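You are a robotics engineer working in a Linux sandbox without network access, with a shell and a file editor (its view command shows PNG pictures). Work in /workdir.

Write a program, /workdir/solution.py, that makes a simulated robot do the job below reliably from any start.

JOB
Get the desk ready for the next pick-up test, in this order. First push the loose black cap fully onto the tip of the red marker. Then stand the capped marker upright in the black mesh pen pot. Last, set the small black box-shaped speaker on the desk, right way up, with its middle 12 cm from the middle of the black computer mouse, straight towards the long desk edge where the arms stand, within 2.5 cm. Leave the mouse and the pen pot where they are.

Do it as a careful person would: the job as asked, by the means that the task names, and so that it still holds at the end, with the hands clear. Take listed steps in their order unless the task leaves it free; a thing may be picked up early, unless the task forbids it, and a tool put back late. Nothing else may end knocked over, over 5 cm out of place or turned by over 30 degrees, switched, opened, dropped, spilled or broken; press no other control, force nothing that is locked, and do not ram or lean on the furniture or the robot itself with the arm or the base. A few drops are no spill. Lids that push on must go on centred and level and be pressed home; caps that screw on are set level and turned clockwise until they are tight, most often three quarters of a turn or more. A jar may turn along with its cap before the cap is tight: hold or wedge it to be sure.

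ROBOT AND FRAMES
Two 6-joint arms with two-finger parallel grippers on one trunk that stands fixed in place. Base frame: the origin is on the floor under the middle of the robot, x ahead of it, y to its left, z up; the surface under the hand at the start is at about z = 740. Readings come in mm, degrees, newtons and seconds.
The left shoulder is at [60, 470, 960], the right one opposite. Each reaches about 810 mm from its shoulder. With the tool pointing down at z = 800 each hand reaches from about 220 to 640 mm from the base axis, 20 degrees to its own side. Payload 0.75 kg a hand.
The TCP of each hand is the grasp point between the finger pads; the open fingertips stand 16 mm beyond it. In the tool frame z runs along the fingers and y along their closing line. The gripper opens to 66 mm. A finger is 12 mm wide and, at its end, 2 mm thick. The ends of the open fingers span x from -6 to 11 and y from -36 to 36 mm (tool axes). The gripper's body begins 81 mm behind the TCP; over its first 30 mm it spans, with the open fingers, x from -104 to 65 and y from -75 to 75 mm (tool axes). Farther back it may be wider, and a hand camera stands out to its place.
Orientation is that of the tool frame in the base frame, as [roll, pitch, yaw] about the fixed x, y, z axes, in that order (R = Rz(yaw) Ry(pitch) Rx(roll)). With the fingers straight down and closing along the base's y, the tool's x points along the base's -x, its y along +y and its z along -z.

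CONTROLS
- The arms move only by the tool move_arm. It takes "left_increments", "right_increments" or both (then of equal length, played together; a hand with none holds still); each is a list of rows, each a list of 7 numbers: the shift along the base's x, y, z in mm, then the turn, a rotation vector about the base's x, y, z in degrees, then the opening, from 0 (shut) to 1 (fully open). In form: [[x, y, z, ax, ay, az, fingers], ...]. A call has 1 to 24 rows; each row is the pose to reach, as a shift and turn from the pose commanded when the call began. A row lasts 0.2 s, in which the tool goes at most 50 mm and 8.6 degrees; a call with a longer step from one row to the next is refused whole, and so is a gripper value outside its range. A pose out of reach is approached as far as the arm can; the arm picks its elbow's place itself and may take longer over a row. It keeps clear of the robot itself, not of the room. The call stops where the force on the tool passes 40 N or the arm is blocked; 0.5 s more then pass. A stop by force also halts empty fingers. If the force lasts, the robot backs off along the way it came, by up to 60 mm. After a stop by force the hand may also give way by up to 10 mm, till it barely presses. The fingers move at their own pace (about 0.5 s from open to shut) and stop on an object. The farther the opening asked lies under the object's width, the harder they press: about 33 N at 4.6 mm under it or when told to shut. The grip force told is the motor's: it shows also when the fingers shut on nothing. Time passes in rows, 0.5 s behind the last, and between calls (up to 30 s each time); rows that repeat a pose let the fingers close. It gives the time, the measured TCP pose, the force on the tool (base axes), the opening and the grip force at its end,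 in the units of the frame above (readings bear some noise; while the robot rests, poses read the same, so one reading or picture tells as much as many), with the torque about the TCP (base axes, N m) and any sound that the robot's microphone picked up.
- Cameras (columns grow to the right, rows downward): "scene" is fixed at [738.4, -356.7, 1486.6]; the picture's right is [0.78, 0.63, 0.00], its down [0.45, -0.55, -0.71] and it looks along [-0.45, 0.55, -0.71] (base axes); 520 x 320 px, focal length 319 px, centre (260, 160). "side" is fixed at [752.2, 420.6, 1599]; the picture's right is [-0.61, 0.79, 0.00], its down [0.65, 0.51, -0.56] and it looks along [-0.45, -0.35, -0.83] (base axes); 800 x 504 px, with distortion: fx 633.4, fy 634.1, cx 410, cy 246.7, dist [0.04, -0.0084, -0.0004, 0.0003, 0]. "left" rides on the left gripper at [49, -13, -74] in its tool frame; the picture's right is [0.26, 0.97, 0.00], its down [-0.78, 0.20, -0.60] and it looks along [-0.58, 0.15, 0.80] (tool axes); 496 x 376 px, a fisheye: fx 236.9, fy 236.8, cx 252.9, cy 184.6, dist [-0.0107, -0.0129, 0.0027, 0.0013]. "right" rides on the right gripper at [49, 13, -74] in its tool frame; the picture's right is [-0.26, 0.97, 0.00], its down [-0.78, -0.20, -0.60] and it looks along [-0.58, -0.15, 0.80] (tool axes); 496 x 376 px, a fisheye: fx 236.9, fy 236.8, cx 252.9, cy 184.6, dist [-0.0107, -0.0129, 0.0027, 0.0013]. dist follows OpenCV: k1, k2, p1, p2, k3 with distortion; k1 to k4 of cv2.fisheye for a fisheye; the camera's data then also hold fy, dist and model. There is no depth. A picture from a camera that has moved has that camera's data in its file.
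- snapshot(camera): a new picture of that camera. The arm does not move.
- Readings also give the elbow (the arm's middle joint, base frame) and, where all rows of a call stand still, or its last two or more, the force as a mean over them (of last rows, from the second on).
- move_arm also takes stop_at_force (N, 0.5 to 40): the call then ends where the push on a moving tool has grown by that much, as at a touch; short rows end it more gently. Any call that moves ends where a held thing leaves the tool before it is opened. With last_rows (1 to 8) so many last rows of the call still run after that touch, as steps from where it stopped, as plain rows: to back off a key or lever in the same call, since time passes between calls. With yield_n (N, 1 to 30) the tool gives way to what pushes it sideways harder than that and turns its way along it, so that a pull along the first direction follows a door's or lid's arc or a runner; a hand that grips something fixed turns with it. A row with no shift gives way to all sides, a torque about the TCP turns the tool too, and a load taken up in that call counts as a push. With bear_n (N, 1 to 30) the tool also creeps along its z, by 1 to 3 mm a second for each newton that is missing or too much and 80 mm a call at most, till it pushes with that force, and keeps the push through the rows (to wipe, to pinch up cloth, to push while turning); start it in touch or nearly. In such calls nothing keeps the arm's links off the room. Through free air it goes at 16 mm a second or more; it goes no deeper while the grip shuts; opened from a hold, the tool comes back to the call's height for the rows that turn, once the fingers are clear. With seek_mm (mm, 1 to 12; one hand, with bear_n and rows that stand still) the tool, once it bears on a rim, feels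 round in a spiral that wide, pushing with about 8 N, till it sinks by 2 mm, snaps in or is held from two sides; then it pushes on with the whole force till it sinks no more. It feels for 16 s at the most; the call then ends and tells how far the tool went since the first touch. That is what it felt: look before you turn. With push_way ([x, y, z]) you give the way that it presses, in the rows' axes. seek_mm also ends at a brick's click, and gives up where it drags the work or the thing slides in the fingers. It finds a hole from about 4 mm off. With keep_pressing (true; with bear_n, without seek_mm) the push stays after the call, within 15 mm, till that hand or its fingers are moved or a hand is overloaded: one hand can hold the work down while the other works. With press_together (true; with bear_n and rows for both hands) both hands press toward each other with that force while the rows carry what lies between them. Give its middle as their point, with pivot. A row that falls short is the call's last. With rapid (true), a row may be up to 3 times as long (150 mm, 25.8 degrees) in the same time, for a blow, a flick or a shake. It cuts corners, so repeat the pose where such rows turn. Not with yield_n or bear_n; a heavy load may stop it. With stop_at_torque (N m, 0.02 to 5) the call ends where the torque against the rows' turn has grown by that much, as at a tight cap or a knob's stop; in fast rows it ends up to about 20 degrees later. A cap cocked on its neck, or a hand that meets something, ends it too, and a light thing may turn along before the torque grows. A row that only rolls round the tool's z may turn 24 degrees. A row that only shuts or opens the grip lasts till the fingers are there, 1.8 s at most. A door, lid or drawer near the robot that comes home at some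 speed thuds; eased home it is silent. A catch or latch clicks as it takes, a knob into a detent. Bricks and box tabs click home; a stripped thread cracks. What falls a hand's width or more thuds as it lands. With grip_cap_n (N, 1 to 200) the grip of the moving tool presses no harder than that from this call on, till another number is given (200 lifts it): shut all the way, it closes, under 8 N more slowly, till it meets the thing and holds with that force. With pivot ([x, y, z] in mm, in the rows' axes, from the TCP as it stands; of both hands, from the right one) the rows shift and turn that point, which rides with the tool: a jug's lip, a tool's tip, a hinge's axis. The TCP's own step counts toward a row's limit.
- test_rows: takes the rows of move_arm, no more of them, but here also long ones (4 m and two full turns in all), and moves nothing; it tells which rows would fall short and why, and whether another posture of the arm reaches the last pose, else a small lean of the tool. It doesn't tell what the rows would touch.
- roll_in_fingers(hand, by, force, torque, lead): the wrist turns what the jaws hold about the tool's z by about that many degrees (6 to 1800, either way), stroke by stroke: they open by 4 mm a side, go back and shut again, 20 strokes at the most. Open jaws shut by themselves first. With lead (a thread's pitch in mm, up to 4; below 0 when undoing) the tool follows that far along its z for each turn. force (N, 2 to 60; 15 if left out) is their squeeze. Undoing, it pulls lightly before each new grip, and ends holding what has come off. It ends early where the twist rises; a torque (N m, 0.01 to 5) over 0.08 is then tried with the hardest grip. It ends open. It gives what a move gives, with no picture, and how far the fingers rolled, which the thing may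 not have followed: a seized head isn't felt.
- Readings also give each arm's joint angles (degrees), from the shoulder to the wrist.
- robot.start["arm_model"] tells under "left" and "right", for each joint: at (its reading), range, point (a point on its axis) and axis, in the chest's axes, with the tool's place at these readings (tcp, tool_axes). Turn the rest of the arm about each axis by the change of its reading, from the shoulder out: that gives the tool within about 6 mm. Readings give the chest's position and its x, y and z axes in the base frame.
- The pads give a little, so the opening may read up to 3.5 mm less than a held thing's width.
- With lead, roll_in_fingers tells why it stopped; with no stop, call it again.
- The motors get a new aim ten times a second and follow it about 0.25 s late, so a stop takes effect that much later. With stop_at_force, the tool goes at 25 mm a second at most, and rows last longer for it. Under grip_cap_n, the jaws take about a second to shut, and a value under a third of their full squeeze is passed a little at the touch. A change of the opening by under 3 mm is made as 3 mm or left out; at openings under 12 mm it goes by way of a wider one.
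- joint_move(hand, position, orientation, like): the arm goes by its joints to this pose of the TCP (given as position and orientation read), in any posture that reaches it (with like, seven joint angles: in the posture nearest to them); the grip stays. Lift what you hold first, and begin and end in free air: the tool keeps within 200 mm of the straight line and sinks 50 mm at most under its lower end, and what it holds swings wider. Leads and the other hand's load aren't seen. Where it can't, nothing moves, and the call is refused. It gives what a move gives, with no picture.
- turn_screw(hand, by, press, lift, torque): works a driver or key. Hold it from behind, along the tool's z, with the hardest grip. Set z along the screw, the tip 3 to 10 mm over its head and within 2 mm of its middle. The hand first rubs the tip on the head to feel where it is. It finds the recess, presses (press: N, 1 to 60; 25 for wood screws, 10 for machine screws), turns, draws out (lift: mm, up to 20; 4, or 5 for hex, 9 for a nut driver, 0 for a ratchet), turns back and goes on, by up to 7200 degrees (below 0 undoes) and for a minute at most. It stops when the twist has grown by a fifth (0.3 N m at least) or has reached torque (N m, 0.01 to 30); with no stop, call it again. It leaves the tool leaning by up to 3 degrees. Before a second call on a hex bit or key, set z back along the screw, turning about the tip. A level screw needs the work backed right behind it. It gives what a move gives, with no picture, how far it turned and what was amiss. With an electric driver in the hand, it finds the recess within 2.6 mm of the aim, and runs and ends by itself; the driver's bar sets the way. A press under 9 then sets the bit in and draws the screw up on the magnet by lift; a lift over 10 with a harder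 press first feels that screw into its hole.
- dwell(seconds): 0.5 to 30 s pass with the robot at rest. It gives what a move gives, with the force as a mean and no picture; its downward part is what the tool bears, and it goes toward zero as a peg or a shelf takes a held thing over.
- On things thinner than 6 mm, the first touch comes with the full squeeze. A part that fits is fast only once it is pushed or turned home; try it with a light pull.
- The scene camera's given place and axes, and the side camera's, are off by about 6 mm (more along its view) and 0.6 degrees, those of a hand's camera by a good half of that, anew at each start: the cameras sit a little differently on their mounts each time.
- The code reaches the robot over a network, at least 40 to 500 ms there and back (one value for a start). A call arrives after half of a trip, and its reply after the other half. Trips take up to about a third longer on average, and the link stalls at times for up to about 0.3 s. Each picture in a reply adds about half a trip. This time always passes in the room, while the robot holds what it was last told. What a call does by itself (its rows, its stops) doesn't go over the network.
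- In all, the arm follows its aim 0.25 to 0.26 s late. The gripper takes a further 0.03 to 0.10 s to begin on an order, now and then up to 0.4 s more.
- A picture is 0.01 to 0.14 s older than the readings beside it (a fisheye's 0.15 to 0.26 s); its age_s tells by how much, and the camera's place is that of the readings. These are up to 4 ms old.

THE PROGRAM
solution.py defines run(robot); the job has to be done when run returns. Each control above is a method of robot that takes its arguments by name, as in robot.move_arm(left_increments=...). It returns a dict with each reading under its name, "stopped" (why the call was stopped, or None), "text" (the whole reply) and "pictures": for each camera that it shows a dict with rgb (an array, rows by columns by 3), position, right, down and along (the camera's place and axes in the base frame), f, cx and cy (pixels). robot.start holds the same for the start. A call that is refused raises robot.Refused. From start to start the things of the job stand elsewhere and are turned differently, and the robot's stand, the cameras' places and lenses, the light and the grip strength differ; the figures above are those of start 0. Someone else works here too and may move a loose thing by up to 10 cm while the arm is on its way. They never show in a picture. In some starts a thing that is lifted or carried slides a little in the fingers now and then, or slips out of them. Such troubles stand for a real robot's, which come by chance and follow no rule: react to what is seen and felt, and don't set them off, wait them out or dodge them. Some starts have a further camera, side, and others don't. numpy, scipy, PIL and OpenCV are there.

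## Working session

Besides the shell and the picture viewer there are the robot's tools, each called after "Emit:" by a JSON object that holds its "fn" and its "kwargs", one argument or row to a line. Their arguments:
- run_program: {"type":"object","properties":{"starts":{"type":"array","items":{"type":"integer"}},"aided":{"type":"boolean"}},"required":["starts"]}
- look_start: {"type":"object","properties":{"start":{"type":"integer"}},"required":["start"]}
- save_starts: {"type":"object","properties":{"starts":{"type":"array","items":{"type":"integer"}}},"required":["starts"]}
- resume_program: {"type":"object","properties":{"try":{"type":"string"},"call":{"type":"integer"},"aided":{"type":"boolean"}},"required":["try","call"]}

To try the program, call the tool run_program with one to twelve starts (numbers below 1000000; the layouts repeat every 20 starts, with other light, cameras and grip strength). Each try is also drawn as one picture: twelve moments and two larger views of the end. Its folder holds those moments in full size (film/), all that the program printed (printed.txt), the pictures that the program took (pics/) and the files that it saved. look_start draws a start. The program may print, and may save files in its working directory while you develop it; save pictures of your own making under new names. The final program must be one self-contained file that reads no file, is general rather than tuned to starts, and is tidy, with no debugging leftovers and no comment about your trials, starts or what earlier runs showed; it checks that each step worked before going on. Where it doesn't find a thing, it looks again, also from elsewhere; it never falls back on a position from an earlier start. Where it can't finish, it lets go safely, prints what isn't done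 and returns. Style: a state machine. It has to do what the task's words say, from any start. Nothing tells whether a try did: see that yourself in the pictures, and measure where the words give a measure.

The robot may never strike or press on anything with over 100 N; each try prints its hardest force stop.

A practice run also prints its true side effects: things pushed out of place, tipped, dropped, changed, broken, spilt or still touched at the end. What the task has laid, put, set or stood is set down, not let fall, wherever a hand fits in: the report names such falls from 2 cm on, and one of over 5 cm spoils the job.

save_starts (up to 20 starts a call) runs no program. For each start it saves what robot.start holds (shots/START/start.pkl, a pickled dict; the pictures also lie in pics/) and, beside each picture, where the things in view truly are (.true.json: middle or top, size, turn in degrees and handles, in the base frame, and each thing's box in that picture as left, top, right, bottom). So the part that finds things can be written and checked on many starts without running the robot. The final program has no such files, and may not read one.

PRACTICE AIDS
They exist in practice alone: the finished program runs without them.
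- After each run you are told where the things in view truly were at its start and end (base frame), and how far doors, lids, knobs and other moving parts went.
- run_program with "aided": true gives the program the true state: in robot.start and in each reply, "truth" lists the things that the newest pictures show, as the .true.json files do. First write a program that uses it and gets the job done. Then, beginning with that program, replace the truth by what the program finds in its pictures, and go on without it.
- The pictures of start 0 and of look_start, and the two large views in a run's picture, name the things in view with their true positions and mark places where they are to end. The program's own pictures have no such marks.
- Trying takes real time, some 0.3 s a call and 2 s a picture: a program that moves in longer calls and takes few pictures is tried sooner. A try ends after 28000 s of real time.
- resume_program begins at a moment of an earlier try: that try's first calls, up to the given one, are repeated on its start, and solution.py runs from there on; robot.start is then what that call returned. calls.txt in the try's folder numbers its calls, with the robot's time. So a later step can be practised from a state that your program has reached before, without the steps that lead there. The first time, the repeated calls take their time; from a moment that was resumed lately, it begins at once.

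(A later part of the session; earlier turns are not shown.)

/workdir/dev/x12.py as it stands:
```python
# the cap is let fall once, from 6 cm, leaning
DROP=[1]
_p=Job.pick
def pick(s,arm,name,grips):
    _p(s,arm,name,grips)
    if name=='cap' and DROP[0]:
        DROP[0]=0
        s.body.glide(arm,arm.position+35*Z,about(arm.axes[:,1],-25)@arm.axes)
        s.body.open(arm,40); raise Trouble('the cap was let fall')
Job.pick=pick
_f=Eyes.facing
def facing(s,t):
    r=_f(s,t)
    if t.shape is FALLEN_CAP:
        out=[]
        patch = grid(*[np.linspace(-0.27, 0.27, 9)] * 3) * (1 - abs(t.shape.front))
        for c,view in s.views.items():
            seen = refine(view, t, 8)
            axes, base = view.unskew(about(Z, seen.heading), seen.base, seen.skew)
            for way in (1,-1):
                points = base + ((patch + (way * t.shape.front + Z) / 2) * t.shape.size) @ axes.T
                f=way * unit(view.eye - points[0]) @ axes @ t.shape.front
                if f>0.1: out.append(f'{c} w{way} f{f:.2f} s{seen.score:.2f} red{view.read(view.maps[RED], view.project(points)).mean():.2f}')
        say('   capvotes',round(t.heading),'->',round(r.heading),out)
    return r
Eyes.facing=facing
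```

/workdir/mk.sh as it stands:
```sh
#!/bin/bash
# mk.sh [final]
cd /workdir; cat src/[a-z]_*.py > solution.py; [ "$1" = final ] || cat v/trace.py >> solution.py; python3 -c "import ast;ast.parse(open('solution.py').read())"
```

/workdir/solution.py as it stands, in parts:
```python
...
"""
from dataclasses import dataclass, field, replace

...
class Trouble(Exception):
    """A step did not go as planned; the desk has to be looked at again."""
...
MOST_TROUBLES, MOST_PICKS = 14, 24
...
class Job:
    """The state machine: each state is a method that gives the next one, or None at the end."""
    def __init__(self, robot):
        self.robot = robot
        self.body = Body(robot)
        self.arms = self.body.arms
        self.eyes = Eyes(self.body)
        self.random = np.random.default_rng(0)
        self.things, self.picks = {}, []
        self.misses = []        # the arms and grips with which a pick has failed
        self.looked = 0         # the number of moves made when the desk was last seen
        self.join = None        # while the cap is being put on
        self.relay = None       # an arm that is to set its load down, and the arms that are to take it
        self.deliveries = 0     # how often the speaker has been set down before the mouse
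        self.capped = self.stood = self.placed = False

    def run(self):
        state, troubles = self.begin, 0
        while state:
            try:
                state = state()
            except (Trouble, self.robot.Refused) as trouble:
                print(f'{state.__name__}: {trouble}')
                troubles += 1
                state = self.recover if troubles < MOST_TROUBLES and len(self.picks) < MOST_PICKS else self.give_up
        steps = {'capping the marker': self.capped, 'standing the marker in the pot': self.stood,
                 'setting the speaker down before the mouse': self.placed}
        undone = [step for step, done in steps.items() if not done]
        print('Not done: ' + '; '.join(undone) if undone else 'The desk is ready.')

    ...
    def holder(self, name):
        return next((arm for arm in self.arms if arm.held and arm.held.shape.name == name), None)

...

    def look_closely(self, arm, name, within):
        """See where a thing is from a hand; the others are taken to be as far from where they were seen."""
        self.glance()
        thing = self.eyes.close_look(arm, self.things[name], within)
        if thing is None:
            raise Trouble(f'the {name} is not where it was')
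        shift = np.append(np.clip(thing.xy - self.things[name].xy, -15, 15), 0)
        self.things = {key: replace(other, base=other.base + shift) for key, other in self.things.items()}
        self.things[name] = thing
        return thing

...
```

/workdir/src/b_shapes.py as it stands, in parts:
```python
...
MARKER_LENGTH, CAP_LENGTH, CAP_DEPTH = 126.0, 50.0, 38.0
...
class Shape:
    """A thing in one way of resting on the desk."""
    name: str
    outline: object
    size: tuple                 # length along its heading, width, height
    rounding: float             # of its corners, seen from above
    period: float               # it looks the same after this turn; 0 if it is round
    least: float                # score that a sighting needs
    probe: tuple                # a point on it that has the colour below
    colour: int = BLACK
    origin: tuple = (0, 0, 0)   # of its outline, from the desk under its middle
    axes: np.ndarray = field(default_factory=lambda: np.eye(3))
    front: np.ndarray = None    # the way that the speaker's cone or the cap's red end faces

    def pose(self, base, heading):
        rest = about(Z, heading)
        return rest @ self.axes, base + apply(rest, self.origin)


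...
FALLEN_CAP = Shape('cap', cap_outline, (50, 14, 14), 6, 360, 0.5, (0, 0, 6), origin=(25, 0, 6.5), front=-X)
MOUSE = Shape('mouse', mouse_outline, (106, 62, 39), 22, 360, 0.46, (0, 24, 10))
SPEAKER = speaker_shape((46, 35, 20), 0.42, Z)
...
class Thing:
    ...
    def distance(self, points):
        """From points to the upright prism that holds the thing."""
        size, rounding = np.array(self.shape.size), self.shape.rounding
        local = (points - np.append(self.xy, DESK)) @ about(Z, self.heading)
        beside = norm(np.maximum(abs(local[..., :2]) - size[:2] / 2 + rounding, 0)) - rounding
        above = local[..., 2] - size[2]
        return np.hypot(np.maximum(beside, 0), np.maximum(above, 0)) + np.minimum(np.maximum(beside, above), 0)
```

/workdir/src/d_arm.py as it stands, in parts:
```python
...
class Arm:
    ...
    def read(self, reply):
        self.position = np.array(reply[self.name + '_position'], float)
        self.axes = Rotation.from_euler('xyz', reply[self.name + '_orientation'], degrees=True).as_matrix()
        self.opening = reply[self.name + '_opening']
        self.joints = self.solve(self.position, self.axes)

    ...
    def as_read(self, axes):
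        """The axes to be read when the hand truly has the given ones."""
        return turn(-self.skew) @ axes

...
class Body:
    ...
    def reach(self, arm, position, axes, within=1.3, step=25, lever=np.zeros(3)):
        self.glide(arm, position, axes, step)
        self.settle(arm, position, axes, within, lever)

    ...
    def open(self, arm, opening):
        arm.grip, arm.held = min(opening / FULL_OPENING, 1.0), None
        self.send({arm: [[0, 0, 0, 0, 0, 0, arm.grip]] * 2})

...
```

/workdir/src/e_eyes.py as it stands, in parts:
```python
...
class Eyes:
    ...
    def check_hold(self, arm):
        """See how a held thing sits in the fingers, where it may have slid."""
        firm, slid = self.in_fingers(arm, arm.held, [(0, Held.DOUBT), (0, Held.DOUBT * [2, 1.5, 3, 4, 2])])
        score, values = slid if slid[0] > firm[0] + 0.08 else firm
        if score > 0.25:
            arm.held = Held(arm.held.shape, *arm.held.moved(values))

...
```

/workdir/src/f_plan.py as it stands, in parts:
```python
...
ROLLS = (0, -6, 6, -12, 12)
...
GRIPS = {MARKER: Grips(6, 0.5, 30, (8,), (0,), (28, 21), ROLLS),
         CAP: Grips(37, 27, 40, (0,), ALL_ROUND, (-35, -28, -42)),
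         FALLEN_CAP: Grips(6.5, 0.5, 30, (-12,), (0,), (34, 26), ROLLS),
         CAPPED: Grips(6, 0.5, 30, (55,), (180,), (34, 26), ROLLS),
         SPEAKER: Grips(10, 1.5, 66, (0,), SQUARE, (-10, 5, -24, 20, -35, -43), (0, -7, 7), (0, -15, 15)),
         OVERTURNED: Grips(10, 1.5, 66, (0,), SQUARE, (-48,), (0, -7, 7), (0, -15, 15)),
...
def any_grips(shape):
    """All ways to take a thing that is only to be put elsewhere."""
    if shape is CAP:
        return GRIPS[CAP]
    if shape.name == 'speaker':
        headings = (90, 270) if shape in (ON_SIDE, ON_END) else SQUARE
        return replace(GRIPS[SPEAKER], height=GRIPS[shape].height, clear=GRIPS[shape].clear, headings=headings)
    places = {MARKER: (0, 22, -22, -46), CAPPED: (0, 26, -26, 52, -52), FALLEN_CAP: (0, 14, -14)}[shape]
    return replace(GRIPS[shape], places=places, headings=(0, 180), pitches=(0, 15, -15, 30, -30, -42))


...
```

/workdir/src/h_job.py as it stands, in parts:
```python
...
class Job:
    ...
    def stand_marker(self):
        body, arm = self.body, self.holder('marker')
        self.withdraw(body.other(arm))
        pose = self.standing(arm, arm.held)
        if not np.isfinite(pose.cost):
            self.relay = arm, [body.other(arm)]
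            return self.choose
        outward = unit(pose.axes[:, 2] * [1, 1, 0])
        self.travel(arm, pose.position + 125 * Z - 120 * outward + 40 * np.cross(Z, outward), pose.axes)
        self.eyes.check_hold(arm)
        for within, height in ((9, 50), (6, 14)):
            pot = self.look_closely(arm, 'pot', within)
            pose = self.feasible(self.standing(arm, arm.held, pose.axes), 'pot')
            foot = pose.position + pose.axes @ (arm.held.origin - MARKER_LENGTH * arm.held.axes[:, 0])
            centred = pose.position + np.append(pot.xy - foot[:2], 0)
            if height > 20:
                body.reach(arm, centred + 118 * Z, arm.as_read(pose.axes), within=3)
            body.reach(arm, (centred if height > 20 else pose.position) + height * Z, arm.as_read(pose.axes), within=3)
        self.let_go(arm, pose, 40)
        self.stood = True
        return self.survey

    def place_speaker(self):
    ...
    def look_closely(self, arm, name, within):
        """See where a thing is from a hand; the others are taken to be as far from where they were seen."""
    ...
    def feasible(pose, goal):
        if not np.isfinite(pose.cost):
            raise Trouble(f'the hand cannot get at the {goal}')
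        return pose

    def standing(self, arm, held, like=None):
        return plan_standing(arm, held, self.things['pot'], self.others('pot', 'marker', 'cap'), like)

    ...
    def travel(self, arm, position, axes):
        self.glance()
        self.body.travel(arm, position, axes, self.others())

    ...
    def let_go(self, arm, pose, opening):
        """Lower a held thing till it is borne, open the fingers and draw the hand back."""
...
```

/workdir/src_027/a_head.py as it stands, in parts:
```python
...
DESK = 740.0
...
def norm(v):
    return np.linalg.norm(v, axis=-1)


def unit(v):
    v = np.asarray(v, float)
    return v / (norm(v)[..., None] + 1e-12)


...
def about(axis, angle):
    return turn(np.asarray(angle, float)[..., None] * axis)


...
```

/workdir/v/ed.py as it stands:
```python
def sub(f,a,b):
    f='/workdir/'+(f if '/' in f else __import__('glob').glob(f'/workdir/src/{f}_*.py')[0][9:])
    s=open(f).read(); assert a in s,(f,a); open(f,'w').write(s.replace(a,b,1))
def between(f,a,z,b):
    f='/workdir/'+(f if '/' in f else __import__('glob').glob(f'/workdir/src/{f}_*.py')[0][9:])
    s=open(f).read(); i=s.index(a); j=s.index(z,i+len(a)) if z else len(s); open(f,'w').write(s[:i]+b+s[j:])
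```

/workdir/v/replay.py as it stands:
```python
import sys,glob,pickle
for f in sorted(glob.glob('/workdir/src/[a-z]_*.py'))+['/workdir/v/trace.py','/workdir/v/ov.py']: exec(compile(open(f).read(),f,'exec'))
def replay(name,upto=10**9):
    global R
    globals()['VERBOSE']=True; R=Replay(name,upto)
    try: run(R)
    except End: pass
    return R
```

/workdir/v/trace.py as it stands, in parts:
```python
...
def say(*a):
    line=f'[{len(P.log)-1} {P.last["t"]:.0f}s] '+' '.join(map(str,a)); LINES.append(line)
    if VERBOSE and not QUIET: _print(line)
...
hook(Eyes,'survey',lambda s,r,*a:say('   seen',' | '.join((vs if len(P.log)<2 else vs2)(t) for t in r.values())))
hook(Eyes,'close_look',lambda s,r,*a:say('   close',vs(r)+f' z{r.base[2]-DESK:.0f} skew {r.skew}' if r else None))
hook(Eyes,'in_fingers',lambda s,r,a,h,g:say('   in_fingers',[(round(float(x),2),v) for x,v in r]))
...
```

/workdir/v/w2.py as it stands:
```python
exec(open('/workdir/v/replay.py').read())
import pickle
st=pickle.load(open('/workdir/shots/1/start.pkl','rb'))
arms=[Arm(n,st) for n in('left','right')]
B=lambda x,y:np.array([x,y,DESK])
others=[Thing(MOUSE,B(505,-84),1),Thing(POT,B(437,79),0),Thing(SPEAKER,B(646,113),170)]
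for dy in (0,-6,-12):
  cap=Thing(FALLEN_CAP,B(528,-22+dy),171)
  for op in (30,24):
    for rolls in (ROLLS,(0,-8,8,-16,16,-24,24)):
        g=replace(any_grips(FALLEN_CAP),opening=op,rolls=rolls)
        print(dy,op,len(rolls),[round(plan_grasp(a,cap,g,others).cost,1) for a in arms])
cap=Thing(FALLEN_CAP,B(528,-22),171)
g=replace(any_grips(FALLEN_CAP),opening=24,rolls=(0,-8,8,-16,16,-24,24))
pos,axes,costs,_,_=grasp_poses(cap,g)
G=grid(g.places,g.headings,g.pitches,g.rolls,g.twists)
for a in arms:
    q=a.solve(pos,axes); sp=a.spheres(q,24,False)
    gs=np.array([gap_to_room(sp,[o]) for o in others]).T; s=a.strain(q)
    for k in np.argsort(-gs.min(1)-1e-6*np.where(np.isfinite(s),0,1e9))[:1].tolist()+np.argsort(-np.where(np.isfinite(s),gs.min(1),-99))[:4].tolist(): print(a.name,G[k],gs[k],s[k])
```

```bash
cd /workdir; python3 - <<'E'
exec(open('v/ed.py').read())
sub('b',"""    front: np.ndarray = None    # the way""","""    dome: float = 0             # rounding of its upper edges
    front: np.ndarray = None    # the way""")
sub('b',"0.46, (0, 24, 10))","0.46, (0, 24, 10), dome=22)")
between('b','''        """From points to the upright prism''',None,'''        """From points to the rounded box that holds the thing."""
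        size, rounding, dome = np.array(self.shape.size), self.shape.rounding, self.shape.dome
        local = (points - np.append(self.xy, DESK)) @ about(Z, self.heading)
        beside = norm(np.maximum(abs(local[..., :2]) - size[:2] / 2 + rounding, 0)) - rounding + dome
        above = local[..., 2] - size[2] + dome
        within = np.minimum(np.maximum(beside, above), 0)
        return np.hypot(np.maximum(beside, 0), np.maximum(above, 0)) + within - dome


''')
sub('f',"""    return replace(GRIPS[shape], places=places, headings=(0, 180), pitches=(0, 15, -15, 30, -30, -42))""",
"""    return replace(GRIPS[shape], opening=25, places=places, headings=(0, 180), pitches=(0, 15, -15, 30, -30, -42),
                   rolls=ROLLS + (-20, 20))""")
sub('h',"""        outward = unit(pose.axes[:, 2] * [1, 1, 0])
        self.travel(arm, pose.position + 125 * Z - 120 * outward + 40 * np.cross(Z, outward), pose.axes)
        self.eyes.check_hold(arm)
        for within, height in ((9, 50), (6, 14)):
            pot = self.look_closely(arm, 'pot', within)
            pose = self.feasible(self.standing(arm, arm.held, pose.axes), 'pot')
            foot = pose.position + pose.axes @ (arm.held.origin - MARKER_LENGTH * arm.held.axes[:, 0])
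            centred = pose.position + np.append(pot.xy - foot[:2], 0)
            if height > 20:
                body.reach(arm, centred + 118 * Z, arm.as_read(pose.axes), within=3)
            body.reach(arm, (centred if height > 20 else pose.position) + height * Z, arm.as_read(pose.axes), within=3)
        self.let_go(arm, pose, 40)
""","""        outward = unit(pose.axes[:, 2] * [1, 1, 0])
        nod = max(np.degrees(np.arccos(-pose.axes[2, 2])) - 35, 0)     # brings the pot into the hand camera's view
        self.travel(arm, pose.position + 125 * Z - 120 * outward + 40 * np.cross(Z, outward), pose.axes @ about(Y, nod))
        self.eyes.check_hold(arm)
        pot = self.look_closely(arm, 'pot', 9)
        pose = self.feasible(self.standing(arm, arm.held, pose.axes), 'pot')
        foot = pose.position + pose.axes @ (arm.held.origin - MARKER_LENGTH * arm.held.axes[:, 0])
        for height in (118, 50):
            body.reach(arm, pose.position + np.append(pot.xy - foot[:2], height), arm.as_read(pose.axes), within=3)
        if nod < 10:
            self.look_closely(arm, 'pot', 6)
            pose = self.feasible(self.standing(arm, arm.held, pose.axes), 'pot')
        body.reach(arm, pose.position + 14 * Z, arm.as_read(pose.axes), within=3)
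        self.let_go(arm, pose, 40)
""")
E
tail -c 300 src/b_shapes.py | cat -A | tail -4; OMP_NUM_THREADS=1 python3 v/w2.py | head -12; grep -h "close pot" runs/030*/trace.txt runs/027*/trace.txt | cut -c1-100
```

```text
        within = np.minimum(np.maximum(beside, above), 0)$
        return np.hypot(np.maximum(beside, 0), np.maximum(above, 0)) + within - dome$
$
$
0 30 5 [inf, inf]
0 30 7 [inf, inf]
0 24 5 [inf, inf]
0 24 7 [inf, inf]
-6 30 5 [inf, inf]
-6 30 7 [inf, inf]
-6 24 5 [inf, inf]
-6 24 7 [inf, inf]
-12 30 5 [inf, inf]
-12 30 7 [inf, inf]
-12 24 5 [inf, inf]
-12 24 7 [inf, inf]
[224 397s]    close pot [324.  43.] h0 s0.47 e[-6.  0.] z-3 skew [ 2.6  4.1 -0.8]
[233 412s]    close pot [329.  38.] h0 s0.36 e[-1. -5.] z-1 skew [ 2.1  4.2 -2.1]
[136 174s]    close pot [337. 132.] h0 s0.55 e[9. 4.] z3 skew [ 7.  -6.5 -0.9]
[142 182s]    close pot [333. 131.] h0 s0.58 e[5. 3.] z12 skew [ 6.2 -6.2 -1.2]
[134 225s]    close pot [403. 274.] h0 s0.48 e[5. 9.] z-5 skew [ 1.5 -1.5  1. ]
[142 237s]    close pot [397. 270.] h0 s0.51 e[-1.  5.] z-1 skew [2.9 0.7 0.2]
[186 261s]    close pot [402.  30.] h0 s0.24 e[-3.  1.] z-2 skew [ 2.6 -1.1  0.5]
[195 276s]    close pot [403.  22.] h0 s0.56 e[-2. -7.] z-7 skew [-0.6  0.  -0.5]
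[166 244s]    close pot [399. 193.] h0 s0.56 e[ 7. 10.] z0 skew [ 6.1 -3.5 -1.5]
[172 252s]    close pot [397. 188.] h0 s0.47 e[5. 5.] z8 skew [ 6.5 -2.4 -0.9]
[126 184s]    close pot [330. 219.] h0 s0.57 e[6. 7.] z-5 skew [ 0.1 -0.2  3. ]
[134 195s]    close pot [325. 216.] h0 s0.59 e[1. 4.] z-2 skew [2.1 0.7 1.8]
[530 938s]    close pot [342.  46.] h0 s0.60 e[12.  3.] z0 skew [ 2.8 -4.3 -0.7]
[537 950s]    close pot [333.  46.] h0 s0.50 e[3. 3.] z6 skew [ 3.6 -3.3 -2.1]
[124 195s]    close pot [321. 218.] h0 s0.63 e[11.  7.] z-2 skew [ 1.7 -5.1  0. ]
[131 205s]    close pot [312. 217.] h0 s0.55 e[2. 6.] z3 skew [ 2.5 -4.  -1.5]
[186 321s]    close pot [308. 246.] h0 s0.43 e[-12.   7.] z-2 skew [-3.1 -1.7 -3.5]
[192 331s]    close pot [317. 250.] h0 s0.51 e[-3. 11.] z-2 skew [-3.4 -1.4 -3.1]
[171 299s]    close pot [457. 188.] h0 s0.57 e[5. 8.] z-3 skew [ 1.7 -2.6  0.1]
[178 309s]    close pot [452. 186.] h0 s0.54 e[0. 6.] z1 skew [ 3.3 -1.  -0.8]
[175 360s]    close pot [284.  90.] h0 s0.56 e[-13.   2.] z-5 skew [ 1.9  2.2 -0.7]
[182 374s]    close pot [291.  87.] h0 s0.45 e[-6. -1.] z-1 skew [ 0.5  2.3 -2.5]
```

```bash
cd /workdir; python3 - <<'E'
exec(open('v/ed.py').read())
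sub('a',"from dataclasses import","from collections import Counter\nfrom dataclasses import")
between('h',"        outward = unit(pose.axes[:, 2] * [1, 1, 0])","        self.let_go(arm, pose, 40)","""        outward, failures = unit(pose.axes[:, 2] * [1, 1, 0]), self.troubles['stand_marker']
        behind = 125 * Z - 120 * outward + 40 * (-1) ** failures * np.cross(Z, outward)
        nod = max(np.degrees(np.arccos(-pose.axes[2, 2])) - 35, 0)     # brings the pot into the hand camera's view
        self.travel(arm, pose.position + behind, pose.axes @ about(Y, nod))
        self.eyes.check_hold(arm)
        pot = self.look_closely(arm, 'pot', 9, needed=failures < 3)
        pose = self.feasible(self.standing(arm, arm.held, pose.axes), 'pot')
        foot = pose.position + pose.axes @ (arm.held.origin - MARKER_LENGTH * arm.held.axes[:, 0])
        for height in (118, 50):
            body.reach(arm, pose.position + np.append(pot.xy - foot[:2], height), arm.as_read(pose.axes), within=3)
        self.look_closely(arm, 'pot', 6, needed=False)
        pose = self.feasible(self.standing(arm, arm.held, pose.axes), 'pot')
        body.reach(arm, pose.position + 14 * Z, arm.as_read(pose.axes), within=3)
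""")
sub('h',"def look_closely(self, arm, name, within):","def look_closely(self, arm, name, within, needed=True):")
sub('h',"""        if thing is None:
            raise Trouble(f'the {name} is not where it was')
""","""        if thing is None and needed:
            raise Trouble(f'the {name} is not where it was')
        thing = thing or self.things[name]
""")
sub('h',"""        self.looked = 0         #""","""        self.troubles = Counter()   # by the state in which they came
        self.looked = 0         #""")
sub('h',"""        state, troubles = self.begin, 0""","""        state = self.begin""")
sub('h',"""                troubles += 1
                state = self.recover if troubles < MOST_TROUBLES and len(self.picks) < MOST_PICKS else self.give_up
""","""                self.troubles[state.__name__] += 1
                hopeful = sum(self.troubles.values()) < MOST_TROUBLES and len(self.picks) < MOST_PICKS
                state = self.recover if hopeful else self.give_up
""")
sub('v/trace.py',"lambda s,r,*a:say('   close'","lambda s,r,*a,**k:say('   close'")
E
cat > dev/x13.py <<'E'
# the capped marker is let fall once, right after capping
DROP2=[1]
_c=Job.stand_marker
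def stand_marker(s):
    if DROP2[0]:
        DROP2[0]=0
        arm=s.holder('marker'); s.body.open(arm,40); raise Trouble('the capped marker was let fall')
    return _c(s)
Job.stand_marker=stand_marker
E
./mk.sh; cat dev/x12.py dev/x13.py >> solution.py
```

```text
(no output)
```

Emit:
{"fn": "run_program", "kwargs": {
  "starts": [23,25,28],
  "aided": true
}}

```text
start 23: the program ran to its end; ended at 912 s after 489 calls; force stops 0; side effects: none; picture: runs/034_start23/film.png
truly, at the start (base frame, mm): red marker middle [413.0, 0.0, 746.0], turned -90.0 degrees; pen pot middle [324.0, 212.0, 789.0], turned 33.0 degrees; small speaker middle [645.0, 99.0, 750.0], turned -97.0 degrees; desk top [595.0, -350.0, 740.0], turned -90.0 degrees; computer mouse middle [637.0, -137.0, 760.0], turned -89.0 degrees; red marker cap middle [500.0, -20.0, 765.0], turned -90.0 degrees; mouse mat middle [520.0, 320.0, 742.0], turned -87.0 degrees; main mouse button middle [663.0, -124.0, 763.0], turned to -0.0 degrees (shut 0.0, open 2.0); menu mouse button middle [667.0, -149.0, 762.0], turned to -0.0 degrees (shut 0.0, open 2.0); scroll wheel middle [668.0, -136.0, 761.0], turned to -0.0 degrees (shut 0.0, open 360.0)
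truly, at the end (base frame, mm): red marker middle [202.0, 94.0, 746.0], turned 12.0 degrees; pen pot middle [324.0, 212.0, 789.0], turned 33.0 degrees; small speaker middle [645.0, 99.0, 750.0], turned -97.0 degrees; desk top [595.0, -350.0, 740.0], turned -90.0 degrees; computer mouse middle [637.0, -137.0, 760.0], turned -89.0 degrees; mouse mat middle [520.0, 320.0, 742.0], turned -87.0 degrees; first signal lead middle [534.0, -570.0, 779.0]; small usb plug middle [592.0, -362.0, 772.0], turned -2.0 degrees; second signal lead middle [535.0, -603.0, 789.0]; wide tape strip middle [551.0, -526.0, 740.0], turned -90.0 degrees; plain tape flag middle [578.0, -552.0, 781.0], turned -107.0 degrees; wired breadboard middle [526.0, -594.0, 744.0], turned -70.0 degrees; green circuit board middle [626.0, -443.0, 769.0], turned -92.0 degrees; second board lead middle [629.0, -524.0, 812.0]; input tape flag middle [583.0, -614.0, 817.0], turned -92.0 degrees; board power socket middle [645.0, -400.0, 774.0], slid to 0.0 (shut 0.0, open 0.0)
truly, parts that move: main mouse button turns from 0 (shut) to 2 (open) degrees: -0 at the start, -0 to -0 on the way, -0 at the end; menu mouse button turns from 0 (shut) to 2 (open) degrees: -0 at the start, -0 to -0 on the way, -0 at the end; scroll wheel turns from 0 (shut) to 360 (open) degrees: -0 at the start, -0 to -0 on the way, -0 at the end; back arrow key slides from 0 (shut) to 2 (open) mm: -0 at the start, -0 to -0 on the way, -0 at the end; second alt key slides from 0 (shut) to 2 (open) mm: -0 at the start, -0 to -0 on the way, -0 at the end; down arrow key slides from 0 (shut) to 2 (open) mm: -0 at the start, -0 to -0 on the way, -0 at the end; second ctrl key slides from 0 (shut) to 2 (open) mm: -0 at the start, -0 to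 -0 on the way, -0 at the end; board power socket slides from 0 (shut) to 0 (open) mm: 0 at the start, 0 to 0 on the way, 0 at the end
fetch_parts: the cap was let fall
stand_marker: the capped marker was let fall
fetch_marker: the hand cannot get at the marker
fetch_marker: the hand cannot get at the marker
fetch_marker: the hand cannot get at the marker
fetch_marker: the hand cannot get at the marker
fetch_marker: the hand cannot get at the marker
fetch_marker: the hand cannot get at the marker
fetch_marker: the hand cannot get at the marker
survey: moved meanwhile: marker
fetch_marker: the hand cannot get at the marker
fetch_marker: the hand cannot get at the marker
fetch_marker: the hand cannot get at the marker
fetch_marker: the hand cannot get at the marker
Not done: standing the marker in the pot; setting the speaker down before the mouse
490 calls, picks ['marker', 'cap', 'cap'] pecks 1

start 25: the program ran to its end; ended at 489 s after 318 calls; force stops 0; side effects: none; picture: runs/034_start25/film.png
truly, at the start (base frame, mm): red marker middle [413.0, -50.0, 746.0], turned -90.0 degrees; pen pot middle [375.0, 90.0, 789.0], turned -26.0 degrees; small speaker middle [578.0, 1.0, 750.0], turned -27.0 degrees; desk top [595.0, -400.0, 740.0], turned -90.0 degrees; computer mouse middle [640.0, -104.0, 760.0], turned -89.0 degrees; red marker cap middle [500.0, -70.0, 765.0], turned -90.0 degrees; mouse mat middle [520.0, 270.0, 742.0], turned -87.0 degrees
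truly, at the end (base frame, mm): red marker middle [394.0, 97.0, 807.0], turned -151.0 degrees; pen pot middle [375.0, 90.0, 789.0], turned -26.0 degrees; small speaker middle [511.0, -105.0, 750.0], turned -110.0 degrees; desk top [595.0, -400.0, 740.0], turned -90.0 degrees; computer mouse middle [640.0, -104.0, 760.0], turned -89.0 degrees; red marker cap middle [394.0, 97.0, 857.0], turned 6.0 degrees; mouse mat middle [520.0, 270.0, 742.0], turned -87.0 degrees; small usb plug middle [592.0, -412.0, 772.0], turned -2.0 degrees; board usb socket middle [591.0, -449.0, 772.0], slid to 0.0 (shut 0.0, open 0.0); usb cable middle [665.0, -285.0, 747.0]; menu mouse button middle [670.0, -115.0, 762.0], turned to -0.0 degrees (shut 0.0, open 2.0); round power plug middle [645.0, -434.0, 774.0], turned -2.0 degrees; main mouse button middle [666.0, -90.0, 763.0], turned to -0.0 degrees (shut 0.0, open 2.0); scroll wheel middle [671.0, -102.0, 761.0], turned to -0.0 degrees (shut 0.0, open 360.0)
truly, parts that move: main mouse button turns from 0 (shut) to 2 (open) degrees: -0 at the start, -0 to -0 on the way, -0 at the end; menu mouse button turns from 0 (shut) to 2 (open) degrees: -0 at the start, -0 to -0 on the way, -0 at the end; scroll wheel turns from 0 (shut) to 360 (open) degrees: -0 at the start, -0 to -0 on the way, -0 at the end; board usb socket slides from 0 (shut) to 0 (open) mm: 0 at the start, 0 to 0 on the way, 0 at the end; second alt key slides from 0 (shut) to 2 (open) mm: -0 at the start, -0 to -0 on the way, -0 at the end; second ctrl key slides from 0 (shut) to 2 (open) mm: -0 at the start, -0 to -0 on the way, -0 at the end; space key slides from 0 (shut) to 2 (open) mm: -0 at the start, -0 to -0 on the way, -0 at the end; board power socket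 slides from 0 (shut) to 0 (open) mm: 0 at the start, 0 to 0 on the way, 0 at the end
fetch_parts: the cap was let fall
stand_marker: the capped marker was let fall
The desk is ready.
319 calls, picks ['marker', 'cap', 'cap', 'marker', 'speaker'] pecks 1

start 28: the program ran to its end; ended at 750 s after 420 calls; force stops 0; side effects: none; picture: runs/034_start28/film.png
truly, at the start (base frame, mm): red marker middle [463.0, 0.0, 746.0], turned -90.0 degrees; pen pot middle [333.0, 244.0, 789.0], turned 53.0 degrees; small speaker middle [600.0, 151.0, 750.0], turned 114.0 degrees; desk top [645.0, -350.0, 740.0], turned -90.0 degrees; computer mouse middle [503.0, -149.0, 760.0], turned -89.0 degrees; main mouse button middle [529.0, -136.0, 763.0], turned to -0.0 degrees (shut 0.0, open 2.0); scroll wheel middle [534.0, -148.0, 761.0], turned to -0.0 degrees (shut 0.0, open 360.0); menu mouse button middle [533.0, -161.0, 762.0], turned to -0.0 degrees (shut 0.0, open 2.0); red marker cap middle [550.0, -20.0, 765.0], turned -90.0 degrees
truly, at the end (base frame, mm): red marker middle [322.0, 226.0, 806.0], turned -118.0 degrees; pen pot middle [333.0, 244.0, 789.0], turned 53.0 degrees; small speaker middle [374.0, -148.0, 750.0], turned 128.0 degrees; desk top [645.0, -350.0, 740.0], turned -90.0 degrees; computer mouse middle [503.0, -149.0, 760.0], turned -89.0 degrees; red marker cap middle [316.0, 215.0, 855.0], turned 46.0 degrees; menu mouse button middle [533.0, -161.0, 762.0], turned to -0.0 degrees (shut 0.0, open 2.0); main mouse button middle [529.0, -136.0, 763.0], turned to -0.0 degrees (shut 0.0, open 2.0); scroll wheel middle [534.0, -148.0, 761.0], turned to -0.0 degrees (shut 0.0, open 360.0); mouse mat middle [570.0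, 320.0, 742.0], turned -87.0 degrees; small usb plug middle [642.0, -362.0, 772.0], turned -2.0 degrees; board usb socket middle [641.0, -399.0, 772.0], slid to 0.0 (shut 0.0, open 0.0)
truly, parts that move: main mouse button turns from 0 (shut) to 2 (open) degrees: -0 at the start, -0 to -0 on the way, -0 at the end; scroll wheel turns from 0 (shut) to 360 (open) degrees: -0 at the start, -0 to -0 on the way, -0 at the end; menu mouse button turns from 0 (shut) to 2 (open) degrees: -0 at the start, -0 to -0 on the way, -0 at the end; board usb socket slides from 0 (shut) to 0 (open) mm: 0 at the start, 0 to 0 on the way, 0 at the end; second alt key slides from 0 (shut) to 2 (open) mm: -0 at the start, -0 to -0 on the way, -0 at the end; space key slides from 0 (shut) to 2 (open) mm: -0 at the start, -0 to -0 on the way, -0 at the end; alt key slides from 0 (shut) to 2 (open) mm: -0 at the start, -0 to -0 on the way, -0 at the end; board power socket slides from 0 (shut) to 0 (open) mm: 0 at the start, 0 to 0 on the way, 0 at the end
fetch_parts: moved meanwhile: marker
fetch_parts: the cap was let fall
stand_marker: the capped marker was let fall
The desk is ready.
421 calls, picks ['marker', 'cap', 'cap', 'marker', 'marker', 'speaker'] pecks 1
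```

```bash
cd /workdir; ./mk.sh
```

```text
(no output)
```

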